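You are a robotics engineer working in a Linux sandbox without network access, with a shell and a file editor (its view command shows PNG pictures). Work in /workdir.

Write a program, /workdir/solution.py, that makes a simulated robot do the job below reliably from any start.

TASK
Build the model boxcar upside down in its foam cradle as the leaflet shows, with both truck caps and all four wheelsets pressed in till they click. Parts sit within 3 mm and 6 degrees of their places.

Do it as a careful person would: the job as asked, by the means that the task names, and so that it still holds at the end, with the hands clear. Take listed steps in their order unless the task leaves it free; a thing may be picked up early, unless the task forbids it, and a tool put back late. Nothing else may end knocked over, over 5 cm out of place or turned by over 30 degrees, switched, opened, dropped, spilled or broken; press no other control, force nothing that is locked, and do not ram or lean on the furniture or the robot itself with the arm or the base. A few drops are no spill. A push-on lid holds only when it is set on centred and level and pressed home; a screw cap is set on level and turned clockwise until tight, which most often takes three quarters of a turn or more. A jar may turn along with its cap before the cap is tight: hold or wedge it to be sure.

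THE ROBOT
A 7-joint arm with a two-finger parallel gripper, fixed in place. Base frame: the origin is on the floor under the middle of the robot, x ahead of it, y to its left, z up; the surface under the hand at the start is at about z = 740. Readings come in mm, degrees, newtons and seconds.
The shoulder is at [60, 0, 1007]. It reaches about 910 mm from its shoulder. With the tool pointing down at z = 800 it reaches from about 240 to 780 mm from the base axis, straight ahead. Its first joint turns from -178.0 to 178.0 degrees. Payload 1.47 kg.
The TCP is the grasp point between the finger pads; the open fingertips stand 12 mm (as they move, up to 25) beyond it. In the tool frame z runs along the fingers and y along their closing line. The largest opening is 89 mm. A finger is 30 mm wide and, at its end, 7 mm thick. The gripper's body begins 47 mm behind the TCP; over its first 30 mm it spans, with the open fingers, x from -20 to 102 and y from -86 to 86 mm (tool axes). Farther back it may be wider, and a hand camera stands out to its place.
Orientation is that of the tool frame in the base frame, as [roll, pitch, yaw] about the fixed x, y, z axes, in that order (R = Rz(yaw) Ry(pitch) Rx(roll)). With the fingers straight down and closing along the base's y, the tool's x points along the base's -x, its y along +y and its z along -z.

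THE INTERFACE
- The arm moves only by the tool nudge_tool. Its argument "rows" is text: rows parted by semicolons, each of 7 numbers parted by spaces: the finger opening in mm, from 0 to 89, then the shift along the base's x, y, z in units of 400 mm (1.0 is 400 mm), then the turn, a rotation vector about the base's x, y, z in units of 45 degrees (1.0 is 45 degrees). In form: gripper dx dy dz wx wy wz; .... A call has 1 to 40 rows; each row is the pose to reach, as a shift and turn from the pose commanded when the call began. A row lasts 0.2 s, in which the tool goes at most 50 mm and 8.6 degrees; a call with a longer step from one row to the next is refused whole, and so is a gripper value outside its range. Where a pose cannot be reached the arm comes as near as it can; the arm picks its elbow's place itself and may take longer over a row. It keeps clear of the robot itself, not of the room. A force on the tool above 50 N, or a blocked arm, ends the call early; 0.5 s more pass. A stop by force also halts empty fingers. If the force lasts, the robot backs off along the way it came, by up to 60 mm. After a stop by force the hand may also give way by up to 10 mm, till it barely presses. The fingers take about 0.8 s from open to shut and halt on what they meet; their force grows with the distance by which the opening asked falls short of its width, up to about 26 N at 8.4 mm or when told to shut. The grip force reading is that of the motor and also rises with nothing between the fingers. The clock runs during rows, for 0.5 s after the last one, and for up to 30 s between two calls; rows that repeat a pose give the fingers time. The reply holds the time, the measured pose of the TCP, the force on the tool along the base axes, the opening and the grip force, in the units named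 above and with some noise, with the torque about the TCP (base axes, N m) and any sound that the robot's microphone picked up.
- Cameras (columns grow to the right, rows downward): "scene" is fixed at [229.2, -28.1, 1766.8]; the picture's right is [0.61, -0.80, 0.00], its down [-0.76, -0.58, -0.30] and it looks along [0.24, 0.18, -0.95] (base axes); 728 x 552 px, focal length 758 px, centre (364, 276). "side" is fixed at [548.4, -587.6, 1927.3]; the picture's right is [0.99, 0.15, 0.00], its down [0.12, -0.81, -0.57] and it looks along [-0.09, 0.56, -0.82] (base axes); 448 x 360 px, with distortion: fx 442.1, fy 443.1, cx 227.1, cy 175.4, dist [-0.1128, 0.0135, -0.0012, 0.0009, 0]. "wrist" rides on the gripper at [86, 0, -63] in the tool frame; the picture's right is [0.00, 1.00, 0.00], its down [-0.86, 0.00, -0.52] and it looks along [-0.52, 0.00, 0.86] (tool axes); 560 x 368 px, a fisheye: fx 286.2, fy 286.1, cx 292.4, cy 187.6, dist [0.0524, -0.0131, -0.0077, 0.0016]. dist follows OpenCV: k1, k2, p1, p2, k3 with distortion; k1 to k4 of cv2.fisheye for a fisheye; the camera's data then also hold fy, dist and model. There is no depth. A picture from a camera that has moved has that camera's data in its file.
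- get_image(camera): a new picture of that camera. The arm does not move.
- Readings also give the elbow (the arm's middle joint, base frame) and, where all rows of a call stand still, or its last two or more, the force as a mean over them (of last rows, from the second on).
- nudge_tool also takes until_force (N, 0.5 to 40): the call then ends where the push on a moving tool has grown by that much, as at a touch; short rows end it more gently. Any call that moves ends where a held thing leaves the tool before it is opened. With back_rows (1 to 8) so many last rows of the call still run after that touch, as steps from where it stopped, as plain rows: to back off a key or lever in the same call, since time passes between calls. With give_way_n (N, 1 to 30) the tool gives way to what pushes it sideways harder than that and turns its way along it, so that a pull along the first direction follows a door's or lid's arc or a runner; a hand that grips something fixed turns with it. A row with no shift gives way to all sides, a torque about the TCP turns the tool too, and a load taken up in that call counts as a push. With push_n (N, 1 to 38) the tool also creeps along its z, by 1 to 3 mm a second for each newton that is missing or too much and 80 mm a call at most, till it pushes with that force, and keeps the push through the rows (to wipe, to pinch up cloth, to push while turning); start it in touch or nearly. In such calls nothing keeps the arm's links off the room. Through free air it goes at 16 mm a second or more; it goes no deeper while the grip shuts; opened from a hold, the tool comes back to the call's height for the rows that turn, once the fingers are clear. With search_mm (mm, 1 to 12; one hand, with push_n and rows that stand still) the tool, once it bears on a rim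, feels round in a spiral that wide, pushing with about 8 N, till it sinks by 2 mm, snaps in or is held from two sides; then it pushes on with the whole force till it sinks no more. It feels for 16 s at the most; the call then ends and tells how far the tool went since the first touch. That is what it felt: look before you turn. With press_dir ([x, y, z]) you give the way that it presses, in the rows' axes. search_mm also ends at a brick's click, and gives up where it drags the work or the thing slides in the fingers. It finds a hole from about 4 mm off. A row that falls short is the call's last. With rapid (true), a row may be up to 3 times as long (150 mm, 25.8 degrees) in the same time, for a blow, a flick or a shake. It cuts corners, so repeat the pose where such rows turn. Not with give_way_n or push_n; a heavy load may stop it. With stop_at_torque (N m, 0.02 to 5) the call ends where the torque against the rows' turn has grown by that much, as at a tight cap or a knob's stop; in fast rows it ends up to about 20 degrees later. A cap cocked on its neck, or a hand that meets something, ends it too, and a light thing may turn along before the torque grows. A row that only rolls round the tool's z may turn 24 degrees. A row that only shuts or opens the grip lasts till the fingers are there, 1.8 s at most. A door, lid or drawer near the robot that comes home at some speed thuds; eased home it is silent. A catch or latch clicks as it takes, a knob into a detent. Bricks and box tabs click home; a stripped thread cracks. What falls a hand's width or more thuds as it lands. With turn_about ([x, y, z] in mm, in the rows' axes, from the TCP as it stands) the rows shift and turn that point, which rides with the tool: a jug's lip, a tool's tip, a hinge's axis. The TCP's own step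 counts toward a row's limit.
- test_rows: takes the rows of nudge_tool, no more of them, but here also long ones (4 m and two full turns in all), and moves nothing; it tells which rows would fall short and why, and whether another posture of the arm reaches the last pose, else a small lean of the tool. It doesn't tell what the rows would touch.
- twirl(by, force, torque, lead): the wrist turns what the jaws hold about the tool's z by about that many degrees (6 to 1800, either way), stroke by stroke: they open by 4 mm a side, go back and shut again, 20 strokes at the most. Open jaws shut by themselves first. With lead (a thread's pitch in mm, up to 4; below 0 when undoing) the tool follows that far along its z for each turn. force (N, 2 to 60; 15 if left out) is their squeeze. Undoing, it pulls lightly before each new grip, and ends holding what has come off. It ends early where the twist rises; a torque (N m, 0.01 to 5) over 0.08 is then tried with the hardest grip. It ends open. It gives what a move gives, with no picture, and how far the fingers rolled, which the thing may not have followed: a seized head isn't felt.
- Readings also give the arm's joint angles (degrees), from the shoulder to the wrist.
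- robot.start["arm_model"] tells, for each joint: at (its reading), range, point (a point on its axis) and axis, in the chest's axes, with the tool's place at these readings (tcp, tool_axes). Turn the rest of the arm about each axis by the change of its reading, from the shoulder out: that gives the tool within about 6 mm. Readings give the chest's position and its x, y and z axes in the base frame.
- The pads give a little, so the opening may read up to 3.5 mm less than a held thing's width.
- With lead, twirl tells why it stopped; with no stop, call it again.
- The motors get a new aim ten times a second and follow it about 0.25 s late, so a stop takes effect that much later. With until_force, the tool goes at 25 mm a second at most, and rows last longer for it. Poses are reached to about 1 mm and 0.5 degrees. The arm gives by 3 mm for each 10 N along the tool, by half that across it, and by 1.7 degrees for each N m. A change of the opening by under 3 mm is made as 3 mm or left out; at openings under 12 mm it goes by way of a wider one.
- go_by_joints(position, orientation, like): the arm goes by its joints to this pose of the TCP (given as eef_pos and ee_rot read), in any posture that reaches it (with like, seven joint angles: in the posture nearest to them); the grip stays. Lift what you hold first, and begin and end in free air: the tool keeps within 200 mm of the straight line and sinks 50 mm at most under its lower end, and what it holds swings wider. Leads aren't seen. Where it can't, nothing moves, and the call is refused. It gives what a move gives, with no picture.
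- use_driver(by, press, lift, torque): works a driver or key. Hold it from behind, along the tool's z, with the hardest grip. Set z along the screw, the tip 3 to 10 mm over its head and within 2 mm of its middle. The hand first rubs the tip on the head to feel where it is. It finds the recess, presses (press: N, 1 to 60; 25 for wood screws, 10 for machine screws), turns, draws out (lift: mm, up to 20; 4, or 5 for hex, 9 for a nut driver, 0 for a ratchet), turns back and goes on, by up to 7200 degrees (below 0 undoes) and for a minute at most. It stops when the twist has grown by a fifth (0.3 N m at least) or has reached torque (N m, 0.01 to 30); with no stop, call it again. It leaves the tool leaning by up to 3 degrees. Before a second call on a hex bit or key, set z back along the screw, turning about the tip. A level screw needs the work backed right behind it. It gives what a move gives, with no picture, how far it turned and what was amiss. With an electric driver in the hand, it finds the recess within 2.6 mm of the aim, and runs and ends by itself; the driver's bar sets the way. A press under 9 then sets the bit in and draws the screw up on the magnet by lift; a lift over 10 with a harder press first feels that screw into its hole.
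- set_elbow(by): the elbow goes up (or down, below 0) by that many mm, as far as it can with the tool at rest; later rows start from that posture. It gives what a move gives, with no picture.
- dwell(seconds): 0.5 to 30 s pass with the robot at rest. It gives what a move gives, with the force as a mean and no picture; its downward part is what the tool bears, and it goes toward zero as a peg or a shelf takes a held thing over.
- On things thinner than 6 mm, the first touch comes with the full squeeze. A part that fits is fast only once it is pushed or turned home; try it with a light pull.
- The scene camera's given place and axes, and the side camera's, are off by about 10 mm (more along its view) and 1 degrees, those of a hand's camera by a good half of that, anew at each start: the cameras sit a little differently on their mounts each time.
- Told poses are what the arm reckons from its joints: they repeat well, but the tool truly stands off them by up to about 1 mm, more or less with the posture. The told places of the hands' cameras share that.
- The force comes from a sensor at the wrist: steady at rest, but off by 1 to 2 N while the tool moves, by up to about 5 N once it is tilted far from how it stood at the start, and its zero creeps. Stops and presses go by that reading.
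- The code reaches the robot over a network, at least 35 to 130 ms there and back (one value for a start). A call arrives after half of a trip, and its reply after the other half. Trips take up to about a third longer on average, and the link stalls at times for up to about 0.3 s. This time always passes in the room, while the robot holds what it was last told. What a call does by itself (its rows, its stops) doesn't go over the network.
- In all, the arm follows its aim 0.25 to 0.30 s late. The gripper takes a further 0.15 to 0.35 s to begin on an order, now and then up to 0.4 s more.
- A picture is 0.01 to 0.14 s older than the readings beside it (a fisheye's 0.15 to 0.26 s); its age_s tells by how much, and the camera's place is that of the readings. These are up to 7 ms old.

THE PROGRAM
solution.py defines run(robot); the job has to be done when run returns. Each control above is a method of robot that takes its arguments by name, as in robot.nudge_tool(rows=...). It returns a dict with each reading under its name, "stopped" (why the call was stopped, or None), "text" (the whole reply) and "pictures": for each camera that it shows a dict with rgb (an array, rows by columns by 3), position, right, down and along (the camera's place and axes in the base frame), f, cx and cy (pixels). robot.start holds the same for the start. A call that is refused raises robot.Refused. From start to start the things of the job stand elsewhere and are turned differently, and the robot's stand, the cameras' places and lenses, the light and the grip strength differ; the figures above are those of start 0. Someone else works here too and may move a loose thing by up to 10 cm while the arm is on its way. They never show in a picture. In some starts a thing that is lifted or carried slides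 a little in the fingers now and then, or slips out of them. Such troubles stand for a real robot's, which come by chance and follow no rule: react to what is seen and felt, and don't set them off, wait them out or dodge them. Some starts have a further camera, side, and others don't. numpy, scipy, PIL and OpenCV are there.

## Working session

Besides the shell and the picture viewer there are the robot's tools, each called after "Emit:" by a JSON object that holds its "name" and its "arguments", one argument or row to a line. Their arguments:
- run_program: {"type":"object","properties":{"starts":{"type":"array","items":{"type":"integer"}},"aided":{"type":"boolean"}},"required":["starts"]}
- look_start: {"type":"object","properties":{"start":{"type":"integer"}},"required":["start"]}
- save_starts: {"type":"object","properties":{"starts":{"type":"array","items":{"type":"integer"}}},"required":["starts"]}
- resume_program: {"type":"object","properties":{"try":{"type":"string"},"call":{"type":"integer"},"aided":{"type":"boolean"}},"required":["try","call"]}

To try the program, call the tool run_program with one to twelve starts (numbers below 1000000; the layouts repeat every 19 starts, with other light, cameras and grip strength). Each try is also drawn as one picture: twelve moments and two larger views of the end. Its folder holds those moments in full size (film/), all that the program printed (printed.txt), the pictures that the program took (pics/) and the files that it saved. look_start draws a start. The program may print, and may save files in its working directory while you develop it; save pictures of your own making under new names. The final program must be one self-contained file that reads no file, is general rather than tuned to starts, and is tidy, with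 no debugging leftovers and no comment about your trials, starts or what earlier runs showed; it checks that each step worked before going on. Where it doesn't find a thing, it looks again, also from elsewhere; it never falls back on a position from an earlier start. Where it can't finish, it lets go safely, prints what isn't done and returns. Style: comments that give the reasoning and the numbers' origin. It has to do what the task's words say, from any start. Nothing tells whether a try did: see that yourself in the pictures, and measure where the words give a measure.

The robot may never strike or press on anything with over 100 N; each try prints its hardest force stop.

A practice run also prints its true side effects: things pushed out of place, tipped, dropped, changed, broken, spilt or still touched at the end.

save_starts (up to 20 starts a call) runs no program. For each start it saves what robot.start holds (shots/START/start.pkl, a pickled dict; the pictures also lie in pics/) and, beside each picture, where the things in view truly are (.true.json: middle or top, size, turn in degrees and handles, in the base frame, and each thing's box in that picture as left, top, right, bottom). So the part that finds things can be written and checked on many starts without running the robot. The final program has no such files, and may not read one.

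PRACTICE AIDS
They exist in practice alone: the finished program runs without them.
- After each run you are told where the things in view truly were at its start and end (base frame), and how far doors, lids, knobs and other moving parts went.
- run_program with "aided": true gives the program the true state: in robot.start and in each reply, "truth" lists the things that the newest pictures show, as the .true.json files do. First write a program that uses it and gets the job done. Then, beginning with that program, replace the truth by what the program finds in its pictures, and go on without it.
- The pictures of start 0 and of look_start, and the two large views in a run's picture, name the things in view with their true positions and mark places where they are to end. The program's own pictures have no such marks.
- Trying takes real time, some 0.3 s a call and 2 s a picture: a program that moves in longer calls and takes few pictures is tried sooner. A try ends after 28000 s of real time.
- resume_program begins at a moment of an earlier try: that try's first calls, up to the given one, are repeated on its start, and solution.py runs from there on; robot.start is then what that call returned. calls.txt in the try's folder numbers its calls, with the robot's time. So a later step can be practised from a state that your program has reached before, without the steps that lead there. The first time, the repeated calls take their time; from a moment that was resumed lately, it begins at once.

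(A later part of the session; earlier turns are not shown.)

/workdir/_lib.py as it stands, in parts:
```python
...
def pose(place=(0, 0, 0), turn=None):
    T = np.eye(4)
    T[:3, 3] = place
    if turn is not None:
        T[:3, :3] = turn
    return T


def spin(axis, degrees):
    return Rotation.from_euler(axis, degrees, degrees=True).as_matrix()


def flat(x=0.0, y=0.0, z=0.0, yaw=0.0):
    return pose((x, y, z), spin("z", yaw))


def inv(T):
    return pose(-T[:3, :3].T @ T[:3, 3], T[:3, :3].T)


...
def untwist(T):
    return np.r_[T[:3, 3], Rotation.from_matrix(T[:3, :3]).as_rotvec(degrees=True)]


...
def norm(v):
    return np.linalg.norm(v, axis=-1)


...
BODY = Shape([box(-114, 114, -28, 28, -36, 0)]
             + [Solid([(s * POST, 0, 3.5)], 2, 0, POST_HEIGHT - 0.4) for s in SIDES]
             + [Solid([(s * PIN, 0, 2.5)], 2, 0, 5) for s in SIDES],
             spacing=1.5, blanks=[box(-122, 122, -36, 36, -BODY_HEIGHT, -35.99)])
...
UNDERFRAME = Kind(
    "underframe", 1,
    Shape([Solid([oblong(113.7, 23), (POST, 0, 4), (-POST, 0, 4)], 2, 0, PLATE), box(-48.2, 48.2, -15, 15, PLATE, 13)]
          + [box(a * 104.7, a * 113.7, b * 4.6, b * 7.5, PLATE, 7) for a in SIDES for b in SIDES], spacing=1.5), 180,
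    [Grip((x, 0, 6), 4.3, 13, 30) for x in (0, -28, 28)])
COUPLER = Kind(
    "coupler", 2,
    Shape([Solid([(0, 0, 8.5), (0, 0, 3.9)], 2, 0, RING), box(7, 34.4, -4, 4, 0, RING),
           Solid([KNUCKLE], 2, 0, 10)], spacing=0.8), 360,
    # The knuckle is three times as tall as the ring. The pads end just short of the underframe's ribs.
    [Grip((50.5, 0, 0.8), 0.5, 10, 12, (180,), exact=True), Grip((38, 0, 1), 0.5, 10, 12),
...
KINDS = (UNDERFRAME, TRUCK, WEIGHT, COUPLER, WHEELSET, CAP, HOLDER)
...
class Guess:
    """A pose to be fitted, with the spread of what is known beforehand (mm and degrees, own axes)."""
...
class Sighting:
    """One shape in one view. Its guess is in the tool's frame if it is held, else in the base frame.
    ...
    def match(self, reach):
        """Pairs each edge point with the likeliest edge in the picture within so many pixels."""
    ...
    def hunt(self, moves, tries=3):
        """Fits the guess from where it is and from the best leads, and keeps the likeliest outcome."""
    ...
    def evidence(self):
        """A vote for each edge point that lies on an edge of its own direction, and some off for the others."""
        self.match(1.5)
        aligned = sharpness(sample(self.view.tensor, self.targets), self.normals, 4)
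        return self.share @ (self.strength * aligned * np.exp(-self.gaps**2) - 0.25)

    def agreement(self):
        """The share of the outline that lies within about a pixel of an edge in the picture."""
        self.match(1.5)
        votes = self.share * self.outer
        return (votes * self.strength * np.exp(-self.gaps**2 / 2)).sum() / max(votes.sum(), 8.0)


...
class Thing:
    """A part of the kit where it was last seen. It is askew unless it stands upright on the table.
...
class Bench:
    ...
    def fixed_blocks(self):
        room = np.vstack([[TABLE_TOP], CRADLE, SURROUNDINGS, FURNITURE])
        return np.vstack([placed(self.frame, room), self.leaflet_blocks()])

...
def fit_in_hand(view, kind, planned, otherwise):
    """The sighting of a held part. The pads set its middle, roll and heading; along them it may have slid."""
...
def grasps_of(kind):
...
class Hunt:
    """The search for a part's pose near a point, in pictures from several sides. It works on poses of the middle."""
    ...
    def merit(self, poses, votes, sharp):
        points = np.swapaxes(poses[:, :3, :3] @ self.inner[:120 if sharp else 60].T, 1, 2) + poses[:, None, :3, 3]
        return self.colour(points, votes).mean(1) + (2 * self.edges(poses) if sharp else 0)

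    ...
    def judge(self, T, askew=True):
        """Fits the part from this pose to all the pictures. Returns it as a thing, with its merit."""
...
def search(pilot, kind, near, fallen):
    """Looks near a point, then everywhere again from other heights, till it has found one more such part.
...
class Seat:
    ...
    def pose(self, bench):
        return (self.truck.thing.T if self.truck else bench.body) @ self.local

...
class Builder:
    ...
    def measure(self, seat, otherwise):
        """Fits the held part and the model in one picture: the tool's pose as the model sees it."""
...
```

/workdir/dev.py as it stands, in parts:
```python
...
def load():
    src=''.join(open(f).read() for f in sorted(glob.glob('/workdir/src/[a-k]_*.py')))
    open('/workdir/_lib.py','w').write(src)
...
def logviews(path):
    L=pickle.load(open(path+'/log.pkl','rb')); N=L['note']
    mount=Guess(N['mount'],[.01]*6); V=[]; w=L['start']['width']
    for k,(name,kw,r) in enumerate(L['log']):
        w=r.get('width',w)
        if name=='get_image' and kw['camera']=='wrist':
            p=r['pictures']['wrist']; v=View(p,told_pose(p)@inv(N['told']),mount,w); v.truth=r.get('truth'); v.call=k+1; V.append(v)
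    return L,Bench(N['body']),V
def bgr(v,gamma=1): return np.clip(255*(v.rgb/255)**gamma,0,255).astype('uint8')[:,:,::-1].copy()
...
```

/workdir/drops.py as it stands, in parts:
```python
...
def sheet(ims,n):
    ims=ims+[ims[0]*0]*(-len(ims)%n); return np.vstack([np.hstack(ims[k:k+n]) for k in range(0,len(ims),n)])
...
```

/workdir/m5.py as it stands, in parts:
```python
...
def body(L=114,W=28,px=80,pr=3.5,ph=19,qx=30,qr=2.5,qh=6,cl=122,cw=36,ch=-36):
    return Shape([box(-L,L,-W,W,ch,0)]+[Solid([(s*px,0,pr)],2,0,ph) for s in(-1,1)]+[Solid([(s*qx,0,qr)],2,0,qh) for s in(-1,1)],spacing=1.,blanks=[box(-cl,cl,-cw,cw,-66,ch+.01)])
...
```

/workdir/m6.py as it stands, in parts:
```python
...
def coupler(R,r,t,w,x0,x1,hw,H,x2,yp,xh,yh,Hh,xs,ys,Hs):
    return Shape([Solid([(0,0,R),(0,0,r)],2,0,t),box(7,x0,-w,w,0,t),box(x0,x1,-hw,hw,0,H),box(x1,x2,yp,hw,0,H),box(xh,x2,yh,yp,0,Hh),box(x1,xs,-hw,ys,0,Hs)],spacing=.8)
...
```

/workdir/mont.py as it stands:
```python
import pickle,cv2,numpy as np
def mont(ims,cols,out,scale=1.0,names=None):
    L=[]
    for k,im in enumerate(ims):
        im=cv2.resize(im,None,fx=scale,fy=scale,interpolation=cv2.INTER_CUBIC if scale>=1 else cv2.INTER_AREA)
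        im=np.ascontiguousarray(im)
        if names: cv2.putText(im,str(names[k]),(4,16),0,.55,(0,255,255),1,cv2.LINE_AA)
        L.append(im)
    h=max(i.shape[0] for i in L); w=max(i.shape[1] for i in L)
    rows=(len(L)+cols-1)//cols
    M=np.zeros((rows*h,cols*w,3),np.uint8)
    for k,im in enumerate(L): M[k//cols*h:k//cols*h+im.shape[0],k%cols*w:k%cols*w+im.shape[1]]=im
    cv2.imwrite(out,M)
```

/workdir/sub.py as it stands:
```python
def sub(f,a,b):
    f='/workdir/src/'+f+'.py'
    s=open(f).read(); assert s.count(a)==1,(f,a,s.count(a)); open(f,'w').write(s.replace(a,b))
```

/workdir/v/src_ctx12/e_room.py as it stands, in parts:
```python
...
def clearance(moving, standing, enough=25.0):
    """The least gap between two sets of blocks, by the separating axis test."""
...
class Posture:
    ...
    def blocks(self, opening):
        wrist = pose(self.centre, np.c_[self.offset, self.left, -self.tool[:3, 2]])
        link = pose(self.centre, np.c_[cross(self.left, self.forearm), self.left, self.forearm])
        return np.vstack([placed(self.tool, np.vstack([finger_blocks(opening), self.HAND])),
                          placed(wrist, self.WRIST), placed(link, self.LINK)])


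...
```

```bash
cd /workdir && cat > t_arr.py <<'E'
from dev import *
import re,os
n=0; out=[]
for run in sorted(glob.glob('runs/0[34]*')):
    if int(run[5:8])<36 or not os.path.exists(run+'/log.pkl') or not os.path.exists(run+'/dev.txt'): continue
    lines=open(run+'/dev.txt').read().split('\n'); L=None
    for a,b in zip(lines,lines[1:]):
        if re.match(r'\d+ shut 1[12]\.\d 12',a) and re.match(r'\d+ measure',b):
            if L is None: L=pickle.load(open(run+'/log.pkl','rb'))
            c=int(b.split()[0])
            try: r=L['log'][c-2][2]; r0=L['log'][int(a.split()[0])][2]
            except Exception: continue
            if 'contact_force' not in r or 'contact_force' not in r0: continue
            f=np.array(r['contact_force'])-r0['contact_force']; n+=1
            m=re.search(r'body (\S+).*hand \[(.*)\] (\S+)',b); h=np.array(m[2].split(),float)
            if norm(f)>1.5 or float(m[3])<0.7 or h[2]<-3: print(run[5:],c,f.round(1),'body',m[1],h,m[3],'w',r['width'],'J7',round(r0['joint angles'][6]),round(r['joint angles'][6]))
print(n)
E
time python t_arr.py
```

```text
036_start304 151 [-2.2 -4.2  2.3] body 0.46 [-1.93 -0.5   2.16  0.04 -1.13  0.18] 0.36 w 12.6 J7 151 -136
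039_start349 107 [-1.9  3.8  0.6] body 0.92 [  2.62  -0.1  -12.54   0.    -0.68   0.53] 0.63 w 11.8 J7 -74 78
039_start350 165 [-1.9 -3.1  3.3] body 0.42 [-1.35 -2.33 -2.9  -0.01 -1.64  2.51] 0.61 w 12.3 J7 8 -126
048_start374 161 [-0.7 -3.4  1.2] body 0.07 [  2.43  -0.36 -11.76  -0.01  -1.18   0.04] 0.64 w 11.9 J7 140 -104
158
real	0m3.315s
user	0m1.082s
sys	0m2.267s
```

```bash
cd /workdir && cat > t_sw.py <<'E'
from dev import *
from drops import sheet
ims=[]
for run,c in (('048_start374',117),('048_start374',161),('036_start304',151),('039_start349',107),('039_start350',165),('039_start350',171)):
    L,b,V=logviews('runs/'+run); v=[v for v in V if v.call==c][0]
    im=cv2.resize(bgr(v,.7)[90:290,200:380],None,fx=3,fy=3,interpolation=cv2.INTER_CUBIC); cv2.putText(im,run[-3:]+' '+str(c),(3,22),0,.8,(0,0,255),2); ims.append(im)
cv2.imwrite('v/a.png',sheet(ims,3))
E
python t_sw.py; python t_log.py runs/039_start349 "range(100,112)" | cut -c1-130; grep -E "^(9[0-9]|1[0-2][0-9]) " runs/039_start349/dev.txt | cut -c1-190; grep -n "COUPLER" src/c_parts.py src/i_grasp.py; grep -n "def travel" -A50 src/g_pilot.py
```

```text
100 nudge {'rows': 3} at [-248.  -78.   52.] tilt 0 w 23.7 F [ 0. -0.  0.] el [-223. -390.  558.] J [52, 1, -2, 149, 0, 30, -74]  
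101 nudge {'rows': 18, 'until_force': 2.0} at [-248.  -77.   26.] tilt 0 w 23.7 F [-0. -0.  0.] el [-225. -365.  552.] J [52, 6, -
102 nudge {'rows': 3} at [-248.  -77.   26.] tilt 0 w 11.8 F [-0. -1.  0.] el [-225. -365.  552.] J [52, 6, -2, 150, 1, 24, -74]  
103 nudge {'rows': 5} at [-249.  -77.   57.] tilt 0 w 11.8 F [ 0. -0.  0.] el [-223. -393.  559.] J [51, 0, -2, 149, 0, 30, -74]  
104 test_rows every row is in reach
105 nudge {'rows': 27} at [-133.    1.  125.] tilt 0 w 11.8 F [-2.  4.  1.] el [-204. -369.  553.] J [38, 6, -4, 128, 1, 46, 78]  
106 nudge {'rows': 2} at [-133.    1.  125.] tilt 0 w 11.8 F [-2.  4.  1.] el [-205. -369.  553.] J [38, 6, -4, 128, 1, 46, 78]  
107 get_image
108 nudge {'rows': 4} at [-127.    0.  128.] tilt 1 w 12.6 F [-4.  4.  6.] el [-204. -371.  553.] J [38, 5, -4, 128, -1, 46, 80]  
109 nudge {'rows': 2} at [-127.    0.  128.] tilt 1 w 12.6 F [-4.  4.  6.] el [-204. -371.  553.] J [38, 5, -4, 128, -1, 46, 80]  
110 get_image
111 nudge {'rows': 4} at [-124.    2.  129.] tilt 1 w 11.8 F [-9.  8. 17.] el [-202. -369.  553.] J [37, 6, -4, 128, 2, 46, 78]  
94 check underframe slack [ 0.1  -0.37  0.08 -0.1 ] body 0.93 truck [] [ 0.58  0.38 -0.42  0.49  0.23 -0.  ] 0.86
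98 approach coupler w12 turn 180 tilt 0 slide 0 skew 0 moved [-0.36  0.63  0.    0.    0.   -0.11] agree 0.95 True
101 down False -0.18
102 shut 11.8 12
107 measure slack [-1.06 -1.41  0.    0.  ] body 0.92 truck [] hand [  2.62  -0.1  -12.54   0.    -0.68   0.53] 0.63
107 off [ 7.    1.83 18.98 -0.08  1.04  0.76]
110 measure slack [-1.17 -1.16 -0.06  0.03] body 0.95 truck [] hand [  5.55  -0.97 -10.51  -0.08   0.85   1.41] 0.5
110 off [ 3.72  0.82 22.96 -0.2  -2.02  0.77]
113 measure slack [-1.11 -1.03 -0.04 -0.01] body 0.94 truck [] hand [ 5.27 -0.3  -9.97 -0.11  0.4   0.37] 0.48
113 off [ 1.61  2.7  24.78 -0.67  0.37 -0.76]
116 measure slack [-1.38 -1.05 -0.03  0.02] body 0.82 truck [] hand [  6.53  -1.74 -10.95  -0.11   0.58   2.5 ] 0.57
116 off [ 4.76  0.94 18.14 -0.49 -0.2   2.33]
118 sunk coupler at the left end 15.78
121 measure slack [-1.03 -1.13 -0.02 -0.  ] body 0.97 truck [] hand [11.19 -1.67 -8.26 -0.04  0.31  2.84] 0.56
121 off [ 3.85  1.66 23.77 -0.37  0.68  0.66]
124 measure slack [-1.01 -1.32  0.01  0.  ] body 0.89 truck [] hand [ 12.89  -1.59 -11.06  -0.03  -0.6    2.93] 0.65
124 off [ 4.92  1.65 18.04 -0.18  1.12  0.7 ]
127 measure slack [-1.08 -1.17  0.01 -0.07] body 0.97 truck [] hand [11.81 -0.44 -3.51 -0.05  1.15  0.98] 0.48
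127 off [-1.15 -1.42 27.74  0.17 -2.46 -2.47]
src/c_parts.py:97:COUPLER = Kind(
src/c_parts.py:123:KINDS = (UNDERFRAME, TRUCK, WEIGHT, COUPLER, WHEELSET, CAP, HOLDER)
165:    def travel(self, goal, opening=None):
166-        """Goes there by a clear way, if there is one, and tells whether it arrived."""
167-        arm = self.arm
168-        for _ in range(3):
169-            self.raise_elbow()
170-            rows = self.route(goal, arm.width if opening is None else min(opening, arm.width))
171-            if rows is None:
172-                return False
173-            if opening is not None and opening < arm.opening:
174-                arm.jaws(opening)
175-            if arm.follow(rows):
176-                if opening is not None and opening != arm.opening:
177-                    arm.jaws(opening)
178-                return True
179-            # The robot tells of a lost part up to a call late, which is no reason to stay.
180-            if self.held or "left the tool" not in str(arm.stopped):
181-                break
182-        return False
183-
184-    def raise_elbow(self):
185-        """The arm lets its elbow drift sideways, but ways are planned for an elbow that is up."""
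186-        if abs(cross(UP, Posture(self.arm.tool).outward) @ (self.arm.elbow - SHOULDER)) > 45:
187-            self.arm.note(self.arm.robot.set_elbow(by=100))
188-
189-    def leave_shelving(self):
190-        """The hand may start among the shelves, its camera tucked behind their post. It feels its way out."""
191-        arm, frame = self.arm, self.bench.frame
192-        for _ in range(16):
193-            x, y, _ = apply(inv(frame), arm.aim[:3, 3])
194-            if x > -250:
195-                return
196-            away = frame[:3, :3] @ (x - SHELF_POST[0], y - SHELF_POST[1], 0)
197-            if norm(away) < 160 and away @ arm.aim[:3, 0] < 0:  # the post is within the camera's reach
198-                way = unit(unit(away) - arm.aim[:3, 0])
199-            elif y > -150 and x < -320:  # the arm swings round the post
200-                way = cross(Posture(arm.aim).outward, UP)
201-            else:
202-                way = frame[:3, 0]
203-            if arm.feel(30 * way, 5, 2):
204-                arm.go(shifted(arm.aim, 12 * unit(unit(arm.force * [1, 1, 0]) - 0.5 * way)), 4)
205-
206-    def viewpoints(self, point, distance, heading=None, side=UP):
207-        """Poses that show this point, best first: from that side, with the camera towards that heading."""
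208-        camera = self.arm.mount.T[:3, 3]
209-        wish = swing_and_heading(self.arm.aim)[1] if heading is None else heading
210-        outward = np.cross(unit((point - SHOULDER) * [1, 1, 0]), UP)
211-        options = []
212-        for turn, pitch, lean in itertools.product(range(0, 360, 30), (0, 20), (0, 15, 30)):
213-            axes = Rotation.from_rotvec(lean * outward, degrees=True).as_matrix()
214-            axes = axes @ downward(wish + turn) @ spin("y", pitch)
215-            for aside in (0,) if side is UP else (0, -25, 25):
```

View /workdir/v/a.png

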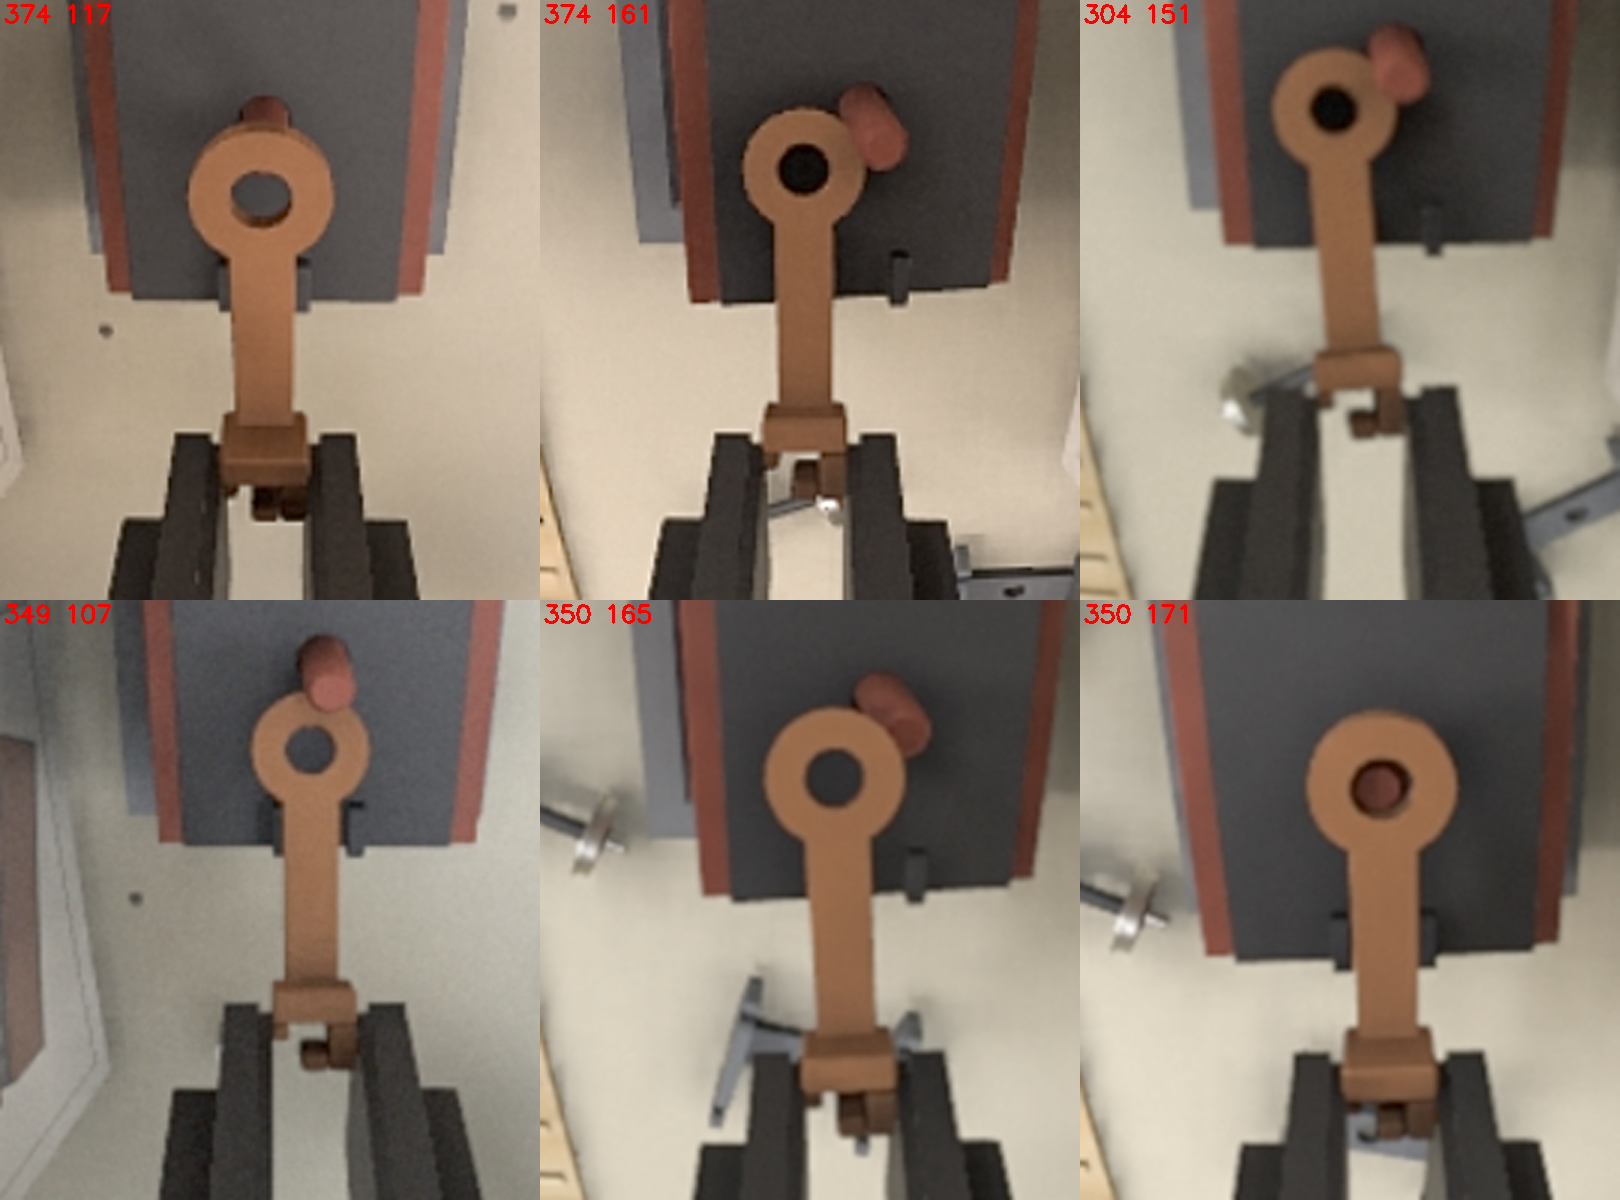

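```bash
cd /workdir && python - <<'E'
import glob,re,collections
import numpy as np
rows=[]
for f in sorted(glob.glob('runs/0[34]*/dev.txt')):
    if int(f[5:8])<36: continue
    kind=None; cur=[]
    for l in open(f):
        m=re.match(r'\d+ approach (\w+ ?[a-v]*)',l)
        if m: kind=m[1].strip()
        if kind!='coupler': continue
        m=re.match(r'(\d+) measure.* hand \[(.*)\] (\S+)',l)
        if m: cur.append((int(m[1]),float(m[3]),np.array(m[2].split(),float)))
        m=re.match(r'(\d+) sunk coupler.* (\S+)$',l)
        if m and cur: rows.append((f[5:-8],cur,float(m[2]))); cur=[]
        if 'approach' in l or 'LOST' in l: cur=[]
print(len(rows))
for name,cur,s in rows:
    lo=min(c[1] for c in cur)
    if lo<0.8 or s>6: print(name,cur[0][0],[c[1] for c in cur],'z',[round(c[2][2],1) for c in cur],'pitch',round(cur[-1][2][4],1),'sunk',s)
E
sed -n 95,108p src/c_parts.py
```

```text
212
036_start301 149 [0.79, 0.83] z [np.float64(1.7), np.float64(1.9)] pitch 1.5 sunk 4.74
036_start304 151 [0.36, 0.31, 0.29, 0.25] z [np.float64(2.2), np.float64(-0.6), np.float64(-4.1), np.float64(-0.3)] pitch 0.8 sunk 16.28
036_start311 110 [0.87, 0.85] z [np.float64(1.6), np.float64(1.6)] pitch 1.3 sunk 15.45
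036_start314 108 [0.91, 0.88] z [np.float64(0.5), np.float64(0.6)] pitch 0.9 sunk 14.63
036_start315 108 [0.92, 0.91, 0.92, 0.9] z [np.float64(-1.0), np.float64(-0.8), np.float64(-0.7), np.float64(-0.8)] pitch -1.9 sunk 15.26
036_start320 103 [0.87, 0.85, 0.85] z [np.float64(1.4), np.float64(1.3), np.float64(1.2)] pitch 1.0 sunk 15.4
037_start313 155 [0.91, 0.91] z [np.float64(0.9), np.float64(0.9)] pitch 0.5 sunk 15.17
037_start313 162 [0.91, 0.91] z [np.float64(0.8), np.float64(0.9)] pitch 0.5 sunk 15.51
037_start315 104 [0.87, 0.89] z [np.float64(0.6), np.float64(0.8)] pitch 0.7 sunk 15.35
037_start315 111 [0.9, 0.9] z [np.float64(0.9), np.float64(0.6)] pitch 0.7 sunk 15.25
037_start323 105 [0.91, 0.9, 0.9, 0.88] z [np.float64(1.3), np.float64(1.5), np.float64(1.4), np.float64(1.6)] pitch 1.1 sunk 15.29
037_start323 159 [0.88, 0.85] z [np.float64(-0.2), np.float64(-0.2)] pitch -0.8 sunk 17.23
037_start324 147 [0.85, 0.83, 0.83] z [np.float64(1.6), np.float64(1.7), np.float64(1.8)] pitch 1.2 sunk 16.0
037_start324 157 [0.82, 0.82] z [np.float64(1.8), np.float64(1.8)] pitch 1.2 sunk 16.28
037_start330 116 [0.88, 0.85, 0.85] z [np.float64(1.4), np.float64(1.3), np.float64(1.2)] pitch 0.7 sunk 15.13
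037_start331 105 [0.91, 0.87] z [np.float64(1.5), np.float64(1.6)] pitch 0.8 sunk 15.43
037_start332 176 [0.88, 0.9, 0.88, 0.89] z [np.float64(1.5), np.float64(1.6), np.float64(1.6), np.float64(1.6)] pitch 1.3 sunk 15.49
037_start332 190 [0.9, 0.88, 0.88, 0.9] z [np.float64(1.5), np.float64(1.6), np.float64(1.7), np.float64(1.5)] pitch 1.3 sunk 15.34
038_start326 118 [0.91, 0.9] z [np.float64(0.8), np.float64(0.6)] pitch 0.6 sunk 14.72
038_start333 121 [0.77, 0.77, 0.8] z [np.float64(1.5), np.float64(1.8), np.float64(2.0)] pitch 2.2 sunk 2.66
038_start335 165 [0.9, 0.88, 0.88] z [np.float64(0.7), np.float64(0.6), np.float64(0.6)] pitch 0.7 sunk 15.06
038_start335 175 [0.89, 0.89] z [np.float64(0.8), np.float64(0.8)] pitch 0.9 sunk 15.48
038_start335 182 [0.89, 0.9] z [np.float64(1.0), np.float64(1.1)] pitch 1.2 sunk 15.29
038_start338 143 [0.91, 0.91, 0.9] z [np.float64(1.2), np.float64(1.2), np.float64(1.2)] pitch 0.6 sunk 16.18
038_start339 106 [0.91, 0.91] z [np.float64(0.8), np.float64(1.2)] pitch 0.6 sunk 15.57
038_start340 103 [0.92, 0.92] z [np.float64(1.8), np.float64(1.5)] pitch 0.6 sunk 15.32
038_start341 143 [0.86, 0.84, 0.85, 0.83] z [np.float64(1.9), np.float64(2.0), np.float64(2.0), np.float64(2.1)] pitch 1.3 sunk 16.03
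039_start343 122 [0.9, 0.91] z [np.float64(-1.1), np.float64(-1.0)] pitch -1.7 sunk 15.47
039_start347 133 [0.94, 0.92] z [np.float64(1.0), np.float64(1.1)] pitch 1.0 sunk 15.48
039_start349 107 [0.63, 0.5, 0.48, 0.57] z [np.float64(-12.5), np.float64(-10.5), np.float64(-10.0), np.float64(-11.0)] pitch 0.6 sunk 15.78
039_start349 121 [0.56, 0.65, 0.48, 0.52] z [np.float64(-8.3), np.float64(-11.1), np.float64(-3.5), np.float64(-1.9)] pitch 0.2 sunk 26.64
039_start349 134 [0.51, 0.57, 0.51, 0.38] z [np.float64(-0.9), np.float64(1.5), np.float64(2.5), np.float64(0.7)] pitch 1.1 sunk 19.22
039_start349 148 [0.34, 0.36, 0.32, 0.36] z [np.float64(-0.4), np.float64(-0.5), np.float64(-8.8), np.float64(-8.7)] pitch 1.2 sunk 9.78
039_start350 165 [0.61, 0.85, 0.87, 0.89] z [np.float64(-2.9), np.float64(-2.9), np.float64(-3.0), np.float64(-3.1)] pitch -4.7 sunk 3.96
039_start351 125 [0.91, 0.92] z [np.float64(0.8), np.float64(0.9)] pitch 0.6 sunk 15.9
039_start351 132 [0.91, 0.92, 0.91, 0.92] z [np.float64(0.9), np.float64(1.0), np.float64(1.0), np.float64(0.9)] pitch 0.6 sunk 15.23
039_start352 103 [0.94, 0.93, 0.94, 0.94] z [np.float64(0.4), np.float64(0.4), np.float64(0.3), np.float64(0.4)] pitch -1.0 sunk 9.64
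040_start346 125 [0.88, 0.88] z [np.float64(1.7), np.float64(1.8)] pitch 0.9 sunk 14.98
040_start350 105 [0.88, 0.86, 0.87, 0.88] z [np.float64(1.5), np.float64(1.6), np.float64(1.6), np.float64(1.6)] pitch 0.9 sunk 15.85
040_start351 160 [0.89, 0.89, 0.89] z [np.float64(1.1), np.float64(1.2), np.float64(1.2)] pitch 0.6 sunk 15.35
041_start353 120 [0.92, 0.91, 0.92] z [np.float64(1.6), np.float64(1.9), np.float64(1.9)] pitch 0.9 sunk 15.26
041_start354 133 [0.91, 0.87] z [np.float64(1.6), np.float64(1.6)] pitch 0.8 sunk 15.5
041_start355 183 [0.91, 0.89, 0.9, 0.9] z [np.float64(1.4), np.float64(1.7), np.float64(1.7), np.float64(1.8)] pitch 0.8 sunk 15.76
041_start355 196 [0.9, 0.89] z [np.float64(1.6), np.float64(1.8)] pitch 0.7 sunk 15.63
041_start356 146 [0.88, 0.84] z [np.float64(1.9), np.float64(1.8)] pitch 1.1 sunk 15.73
041_start356 153 [0.86, 0.85] z [np.float64(1.7), np.float64(1.9)] pitch 1.2 sunk 15.53
041_start359 101 [0.91, 0.93, 0.93] z [np.float64(1.1), np.float64(1.2), np.float64(1.1)] pitch 0.6 sunk 15.56
041_start361 146 [0.83, 0.79, 0.79, 0.81] z [np.float64(2.6), np.float64(3.0), np.float64(3.0), np.float64(3.1)] pitch 2.2 sunk 18.12
041_start361 160 [0.8, 0.79, 0.81, 0.81] z [np.float64(2.8), np.float64(3.0), np.float64(2.9), np.float64(2.9)] pitch 2.0 sunk 2.08
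041_start362 157 [0.79, 0.8] z [np.float64(1.8), np.float64(2.2)] pitch 1.8 sunk 1.32
041_start363 102 [0.92, 0.91] z [np.float64(1.2), np.float64(1.1)] pitch 0.6 sunk 15.25
043_start407 103 [0.92, 0.91] z [np.float64(1.0), np.float64(1.1)] pitch 0.5 sunk 15.1
043_start411 138 [0.84, 0.83] z [np.float64(1.2), np.float64(1.0)] pitch 0.7 sunk 15.7
043_start411 145 [0.83, 0.85] z [np.float64(1.2), np.float64(1.4)] pitch 1.1 sunk 15.38
043_start411 152 [0.83, 0.83] z [np.float64(1.4), np.float64(1.2)] pitch 1.0 sunk 15.9
043_start411 159 [0.83, 0.84] z [np.float64(1.2), np.float64(1.3)] pitch 1.0 sunk 15.42
043_start411 191 [0.86, 0.85] z [np.float64(1.4), np.float64(1.3)] pitch 1.3 sunk 14.64
047_start407 39 [0.92, 0.91, 0.91, 0.91] z [np.float64(1.2), np.float64(1.2), np.float64(1.2), np.float64(1.2)] pitch 0.6 sunk 15.55
048_start366 128 [0.88, 0.88, 0.88] z [np.float64(1.8), np.float64(2.0), np.float64(2.1)] pitch 0.9 sunk 16.27
048_start369 118 [0.8, 0.77, 0.78] z [np.float64(1.8), np.float64(1.8), np.float64(1.8)] pitch 1.8 sunk 2.71
048_start369 170 [0.8, 0.76, 0.78, 0.8] z [np.float64(2.0), np.float64(2.0), np.float64(1.9), np.float64(2.2)] pitch 1.5 sunk 2.08
048_start374 161 [0.64, 0.64, 0.67, 0.63] z [np.float64(-11.8), np.float64(-11.6), np.float64(-11.4), np.float64(-9.9)] pitch 0.2 sunk 17.36
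048_start374 175 [0.48, 0.42, 0.37, 0.46] z [np.float64(-2.0), np.float64(-2.6), np.float64(0.4), np.float64(-3.7)] pitch -0.6 sunk 13.19
048_start374 189 [0.76, 0.41, 0.75, 0.39] z [np.float64(-3.7), np.float64(-2.7), np.float64(-2.9), np.float64(-8.5)] pitch 0.8 sunk 5.78
048_start388 116 [0.9, 0.88] z [np.float64(1.1), np.float64(1.4)] pitch 0.8 sunk 15.18
          + [box(a * 104.7, a * 113.7, b * 4.6, b * 7.5, PLATE, 7) for a in SIDES for b in SIDES], spacing=1.5), 180,
    [Grip((x, 0, 6), 4.3, 13, 30) for x in (0, -28, 28)])
COUPLER = Kind(
    "coupler", 2,
    Shape([Solid([(0, 0, 8.5), (0, 0, 3.9)], 2, 0, RING), box(7, 34.4, -4, 4, 0, RING),
           Solid([KNUCKLE], 2, 0, 10)], spacing=0.8), 360,
    # The knuckle is three times as tall as the ring. The pads end just short of the underframe's ribs.
    [Grip((50.5, 0, 0.8), 0.5, 10, 12, (180,), exact=True), Grip((38, 0, 1), 0.5, 10, 12),
     Grip((0, 0, 0.5), 0.5, RING, 17), Grip((18.75, 0, 0.5), 0.5, RING, 54.5, (90, 270))])
TRUCK = Kind(
    "truck frame", 2,
    Shape([Solid([oblong(7, 20), (0, 0, 4)], 2, 0, BOLSTER)]
          + [Solid([SIDE_FRAME], 1, s * 20, s * 24) for s in SIDES], spacing=0.8), 180,
    [Grip((0, 0, 5), 0.5, 16, 48), Grip((0, 0, 0.8), 0.5, BOLSTER, 14, (90, 270))]
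```

```bash
cd /workdir && sed -n 1,75p src/i_grasp.py; cat sub.py
```

```text
# ---------------------------------------------------------------- choosing a grasp

HOVER = 45.0  # the last picture of a part is taken from this far back along the fingers


class Grasp:
    """A way to take a part that stands upright: the tool's pose in the part's frame, with the jaws shut on it.

    The tilt, about the closing line, gains reach and keeps the wrist from walls. The slide runs
    along the pads. With a skew, the pads meet the part at an angle. A part is fitted only from a
    square and upright grasp; the others serve to bring it to where there is room for that.
    """

    def __init__(self, kind, grip, turn, tilt, slide, skew):
        self.kind, self.grip, self.width, self.skew = kind, grip, grip.width, skew
        self.dev = (grip.width, turn, tilt, slide, skew)
        axes, tip_to_tcp = downward(turn + skew) @ spin("y", tilt), flat(z=-tip_length(grip.width))
        first = grip is kind.grips[0]
        self.rolls = first and kind is WHEELSET  # a tilt about the axle leaves the hold as it is
        self.fits = first and not skew and abs(slide) < 10 and (self.rolls or not tilt)
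        if self.rolls:
            # With both tilt and skew, the near pin (25 mm out) comes to meet a finger, and the far wheel draws back.
            slant = abs(np.sin(np.radians(tilt)) * np.sin(np.radians(skew)))
            in_tips = flat(slide, 0, -grip.point[2] - 25 * slant) @ tip_to_tcp
            self.in_part = pose(turn=axes) @ in_tips
            self.in_hand = inv(pose(turn=downward(turn)) @ in_tips)
            self.depth = grip.top - grip.point[2] - (25 + 17) * slant
        else:
            # The lower corner of a tilted fingertip, 15 mm from its middle, has to stay off the floor.
            t = np.radians(tilt)
            height = max(grip.point[2], grip.floor + 15 * abs(np.sin(t)))
            self.in_part = flat(*grip.point[:2], height, turn + skew) @ flat(slide, yaw=-turn - skew)
            self.in_part = self.in_part @ pose(turn=axes) @ tip_to_tcp
            self.in_hand = inv(self.in_part) @ flat(yaw=turn * (kind is CAP))  # x runs along the pads
            self.depth = grip.top - height + slide * np.tan(t) if abs(slide) < 15 * np.cos(t) - 1.5 else 0
        self.thin = self.depth < 4.5 and grip.floor < 1 and not self.rolls
        # The pads' edges meet skewed faces sooner.
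        s = np.radians(abs(skew))
        self.span = (grip.width + 30 * np.sin(s)) / np.cos(s)
        self.cost = (abs(tilt) * (0.3 if self.rolls else 1) + slide**2 / 6 + 2 * abs(skew)
                     + (0 if self.fits else 100 + 8 * max(0, 5 - self.depth)))

    def __str__(self): return 'w%g turn %d tilt %d slide %d skew %d' % self.dev

    def passes(self):
        """Whether the fingers get past the rest of the part."""
        fingers = placed(self.in_part, finger_blocks(self.span + 6))
        return self.rolls or not self.skew or clearance(fingers, blocks_of(self.kind.shape)) > 1

    def suits(self, _tool, _obstacles):
        return self.passes

    def tool(self, T):
        """The tool's pose for a part at T. Only a grip on both wheels follows a wheelset's lean."""
        if not self.rolls:
            T = flat(*apply(T, self.grip.point * [1, 1, 0]), yaw_of(T)) @ flat(*self.grip.point * [-1, -1, 0])
        return T @ self.in_part

    def releases(self):
        """Ways to set the part down at the origin: the tool's pose, and the part's once it is let go."""
        lying = flat(*-self.kind.middle[:2], -self.kind.low[2])
        yield lying @ self.in_part, lying


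@functools.lru_cache(None)
def grasps_of(kind):
    tilts, skews = (0, 12, -12, 24, -24, 34, 43, 50), (0,) if kind is CAP else (0, 15, -15, 30, -30, 45, -45)
    ways = list(itertools.product(tilts, (0, 5, -5, 9, -9, 12, -12), skews))
    options = [Grasp(kind, grip, turn, *how) for grip in kind.grips for turn in grip.turns
               for how in (ways[:1] if grip.exact else ways)]
    # Beyond 30 degrees of skew, only a thin wall is sure to swing in line with the pads.
    sound = [grasp for grasp in options if grasp.depth > 2.4 and (abs(grasp.skew) < 45 or grasp.width < 10)]
    return sorted(sound, key=lambda grasp: grasp.cost)

def sub(f,a,b):
    f='/workdir/src/'+f+'.py'
    s=open(f).read(); assert s.count(a)==1,(f,a,s.count(a)); open(f,'w').write(s.replace(a,b))
```

```bash
cd /workdir && cp -r src v/src_ctx13 && python - <<'E'
from sub import sub
sub('h_find','''    sighting.hunt([flat(x, 0, -z) for x in np.arange(-reach, reach + 0.1, 0.5) for z in sags], 4)
''','''    moves = [flat(x, 0, -z) for x in np.arange(-reach, reach + 0.1, 0.5) for z in sags]
    if kind is COUPLER:  # it is held by its knuckle, 41 mm from the ring, which may have swung down
        moves += [flat(41, 0, 3) @ pose(turn=spin("y", -swing)) @ flat(x - 41, 0, -z - 3)
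                  for swing in range(12, 50, 3) for x in range(-5, 6) for z in (0, 2, 4)]
    sighting.hunt(moves, 4)
''')
E
cat > t_swing.py <<'E'
from dev import *
import re,os,time
g=[g for g in grasps_of(COUPLER) if g.fits][0]
part=int(sys.argv[1]); k=0
for run in sorted(glob.glob('runs/0[34]*')):
    if int(run[5:8])<36 or not os.path.exists(run+'/log.pkl') or not os.path.exists(run+'/dev.txt'): continue
    k+=1
    if k%2!=part: continue
    try: L,b,V=logviews(run)
    except Exception: continue
    byc={v.call:v for v in V}; kind=None
    for l in open(run+'/dev.txt'):
        m=re.match(r'\d+ approach (\w+ ?[a-v]*)',l)
        if m: kind=m[1].strip()
        m=re.match(r'(\d+) measure.* hand \[(.*)\] (\S+)',l)
        if m and kind=='coupler' and int(m[1]) in byc:
            s=fit_in_hand(byc[int(m[1])],COUPLER,g.in_hand,False)
            d=untwist(inv(g.in_hand)@s.guess.T)
            print(run[5:],m[1],'old',m[3],'%.1f'%np.array(m[2].split(),float)[2],'new %.2f'%s.agreement(),'pitch %.1f'%d[4],'z %.1f x %.1f'%(d[2],d[0]),flush=True)
E
python -c "import dev"; (OMP_NUM_THREADS=1 timeout 500 python t_swing.py 0 > v/sw0.txt & sleep 3; OMP_NUM_THREADS=1 timeout 500 python t_swing.py 1 > v/sw1.txt; wait); cat v/sw0.txt v/sw1.txt | wc -l; cat v/sw0.txt v/sw1.txt | awk '$4<0.75 || $9<-5 || $9>5'
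```

```text
592
036_start304 151 old 0.36 2.2 new 0.35 pitch -0.8 z 1.7 x -1.5
036_start304 154 old 0.31 -0.6 new 0.28 pitch -0.0 z -1.5 x -5.9
036_start304 157 old 0.29 -4.1 new 0.29 pitch -11.7 z -10.8 x -2.3
036_start304 160 old 0.25 -0.3 new 0.29 pitch -17.6 z -18.0 x 2.0
039_start350 165 old 0.61 -2.9 new 0.49 pitch -30.1 z -22.5 x 6.8
039_start350 168 old 0.85 -2.9 new 0.65 pitch -13.9 z -10.2 x 2.2
048_start374 161 old 0.64 -11.8 new 0.90 pitch -24.5 z -19.1 x 5.8
048_start374 164 old 0.64 -11.6 new 0.92 pitch -22.3 z -18.4 x 5.5
048_start374 167 old 0.67 -11.4 new 0.89 pitch -18.7 z -17.0 x 4.8
048_start374 170 old 0.63 -9.9 new 0.89 pitch -18.6 z -17.2 x 4.9
048_start374 175 old 0.48 -2.0 new 0.46 pitch 1.0 z -0.5 x -3.0
048_start374 178 old 0.42 -2.6 new 0.34 pitch -32.4 z -24.9 x 11.6
048_start374 181 old 0.37 0.4 new 0.43 pitch -39.3 z -27.9 x 15.8
048_start374 184 old 0.46 -3.7 new 0.37 pitch -32.3 z -24.9 x 12.2
048_start374 192 old 0.41 -2.7 new 0.42 pitch -36.7 z -24.5 x 13.2
048_start374 198 old 0.39 -8.5 new 0.35 pitch -0.2 z -8.2 x 4.5
039_start349 107 old 0.63 -12.5 new 0.92 pitch -30.0 z -22.3 x 7.2
039_start349 110 old 0.5 -10.5 new 0.89 pitch -42.5 z -29.0 x 14.7
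039_start349 113 old 0.48 -10.0 new 0.88 pitch -42.4 z -28.7 x 14.7
039_start349 116 old 0.57 -10.9 new 0.88 pitch -36.6 z -24.2 x 13.1
039_start349 121 old 0.56 -8.3 new 0.63 pitch -47.7 z -27.4 x 21.5
039_start349 124 old 0.65 -11.1 new 0.62 pitch -48.2 z -27.6 x 21.8
039_start349 127 old 0.48 -3.5 new 0.48 pitch 1.1 z -3.3 x 11.7
039_start349 130 old 0.52 -1.9 new 0.49 pitch 0.2 z -1.1 x 10.3
039_start349 134 old 0.51 -0.9 new 0.51 pitch -0.4 z -0.4 x 9.8
039_start349 137 old 0.57 1.5 new 0.50 pitch 0.0 z 2.1 x 7.2
039_start349 140 old 0.51 2.5 new 0.38 pitch -0.1 z 2.0 x 8.2
039_start349 143 old 0.38 0.7 new 0.37 pitch 0.7 z 0.2 x 11.1
039_start349 148 old 0.34 -0.4 new 0.41 pitch -44.6 z -27.3 x 20.6
039_start349 151 old 0.36 -0.5 new 0.40 pitch -21.3 z -12.5 x 7.6
039_start349 154 old 0.32 -8.8 new 0.39 pitch -15.4 z -13.2 x 6.9
039_start349 157 old 0.36 -8.7 new 0.34 pitch -27.2 z -21.6 x 8.4
```

```bash
cd /workdir && cat > t_370.py <<'E'
from dev import *
L,bench,V=logviews('runs/048_start370'); N=L['note']; bench.leaflet=N['leaflet']
for call,name,point,expected,T,n,things in N['hunts']:
    views=[v for v in V if v.call<=call][-n:]
    K={k.name:k for k in KINDS}
    bench.things=[Thing(K[a],b,c,fitted=d) for a,b,c,d in things]
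    h=Hunt(UNDERFRAME,point,views,bench)
    t=h.judge(bench.body@pose(UNDERFRAME.middle))
    ss=[Sighting(p.view,UNDERFRAME.shape,Guess(t.T,np.ones(6)),screens=[Sighting(p.view,s,Guess(S,np.ones(6))) for s,S in [(x.kind.shape,x.T) for x in bench.things if x.fitted]+[(BODY,bench.body)]]) for p in h.plans]
    print(call,'merit %.2f score %.2f'%(t.merit,t.score),'evid %.2f'%(sum(s.evidence() for s in ss)/h.full),'colour %.2f'%h.merit((t.T@pose(UNDERFRAME.middle))[None],h.votes,False)[0],'afloat',clearance(t.blocks(),bench.blocks()),'within',-clearance(t.blocks(),bench.fixed_blocks()),untwist(inv(bench.body)@t.T))
cv2.imwrite('v/a.png',np.vstack([np.hstack([bgr(v,.7) for v in views]),np.hstack([cv2.resize(np.dstack([np.clip(128+128*x,0,255).astype('uint8')]*3),(560,368)) for x in h.votes])]))
E
python t_370.py; grep -n "def fixed_blocks" -A22 src/e_room.py; grep -h "examine underframe" runs/0[234]*/dev.txt | cut -d' ' -f2- | cut -c1-120 | head -50
```

```text
112 merit -0.04 score 0.79 evid 0.28 colour -0.19 afloat -20.201988712483754 within 20.201988712483754 [ 0.73  0.22 -0.75  0.37  0.29 -0.01]
122 merit -0.05 score 0.78 evid 0.26 colour -0.19 afloat -19.638205454832846 within 19.638205454832846 [-0.59  0.14  0.76  1.79  0.87  0.04]
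175 merit -0.03 score 0.84 evid 0.29 colour -0.15 afloat -20.803393101567192 within 20.803393101567192 [-0.5   0.13 -1.35  1.31 -0.25  0.04]
184 merit 0.01 score 0.79 evid 0.33 colour -0.20 afloat -20.133868608183857 within 20.133868608183857 [-0.73  0.34 -0.4   0.19 -0.49 -0.03]
examine underframe [  0. -89.   6.] -> [   8. -170.   14.] askew 9 [0.23, 0.06] 0.68
examine underframe [   8. -170.   14.] -> [   6. -144.   17.] askew 9 [0.45, 0.18] 0.85
examine underframe [-210. -149.    6.] -> [-210. -149.    7.] flat 0 [0.45, 0.44] 0.81
examine underframe [ -28. -109.    6.] -> [ -28. -109.    7.] flat 0 [0.44, 0.44] 0.84
examine underframe [ -30. -100.    6.] -> [ -30. -100.    6.] flat 0 [0.52, 0.52] 0.84
examine underframe [-12. -86.   6.] -> [-12. -86.   6.] flat 0 [0.39, 0.39] 0.85
examine underframe [ -54. -126.    5.] -> [ -54. -126.    6.] flat 0 [0.42, 0.42] 0.79
examine underframe [-273.  -16.    5.] -> [-290.    9.    7.] flat 0 [0.47, 0.44] 0.78
examine underframe [  10. -114.    5.] -> [  11. -114.    6.] flat 0 [0.39, 0.38] 0.82
examine underframe [  -1. -105.    5.] -> [  -1. -105.    6.] flat 0 [0.41, 0.42] 0.82
examine underframe [   7. -161.    7.] -> [ -52. -176.    6.] flat 0 [0.23, 0.3] 0.61
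examine underframe [-71. -80.   7.] -> [-72. -80.   6.] flat 0 [0.49, 0.46] 0.82
examine underframe [-298.  -34.    7.] -> [-298.  -34.    6.] flat 0 [0.53, 0.54] 0.89
examine underframe [ -72. -134.    7.] -> [ -72. -134.    6.] flat 0 [0.44, 0.45] 0.85
examine underframe [-309.  -24.    6.] -> [-309.  -24.    6.] flat 0 [0.55, 0.54] 0.83
examine underframe [ -41. -149.    7.] -> [ -41. -149.    6.] flat 0 [0.33, 0.34] 0.77
examine underframe [-49.  15.  68.] -> [-18.  -1.  75.] askew 142 [0.05, -0.53] 0.64
examine underframe [-97. -17.  64.] -> [ 16. -10.  77.] askew 175 [0.06, -0.44] 0.58
examine underframe [ 68. -13.  67.] -> [-1.  1. 65.] askew 165 [-0.02, -0.56] 0.83
examine underframe [43. 16. 67.] -> [-1.  0. 71.] askew 1 [0.04, -0.6] 0.75
examine underframe [   6. -129.    7.] -> [  32. -146.    6.] flat 0 [0.51, 0.5] 0.88
```

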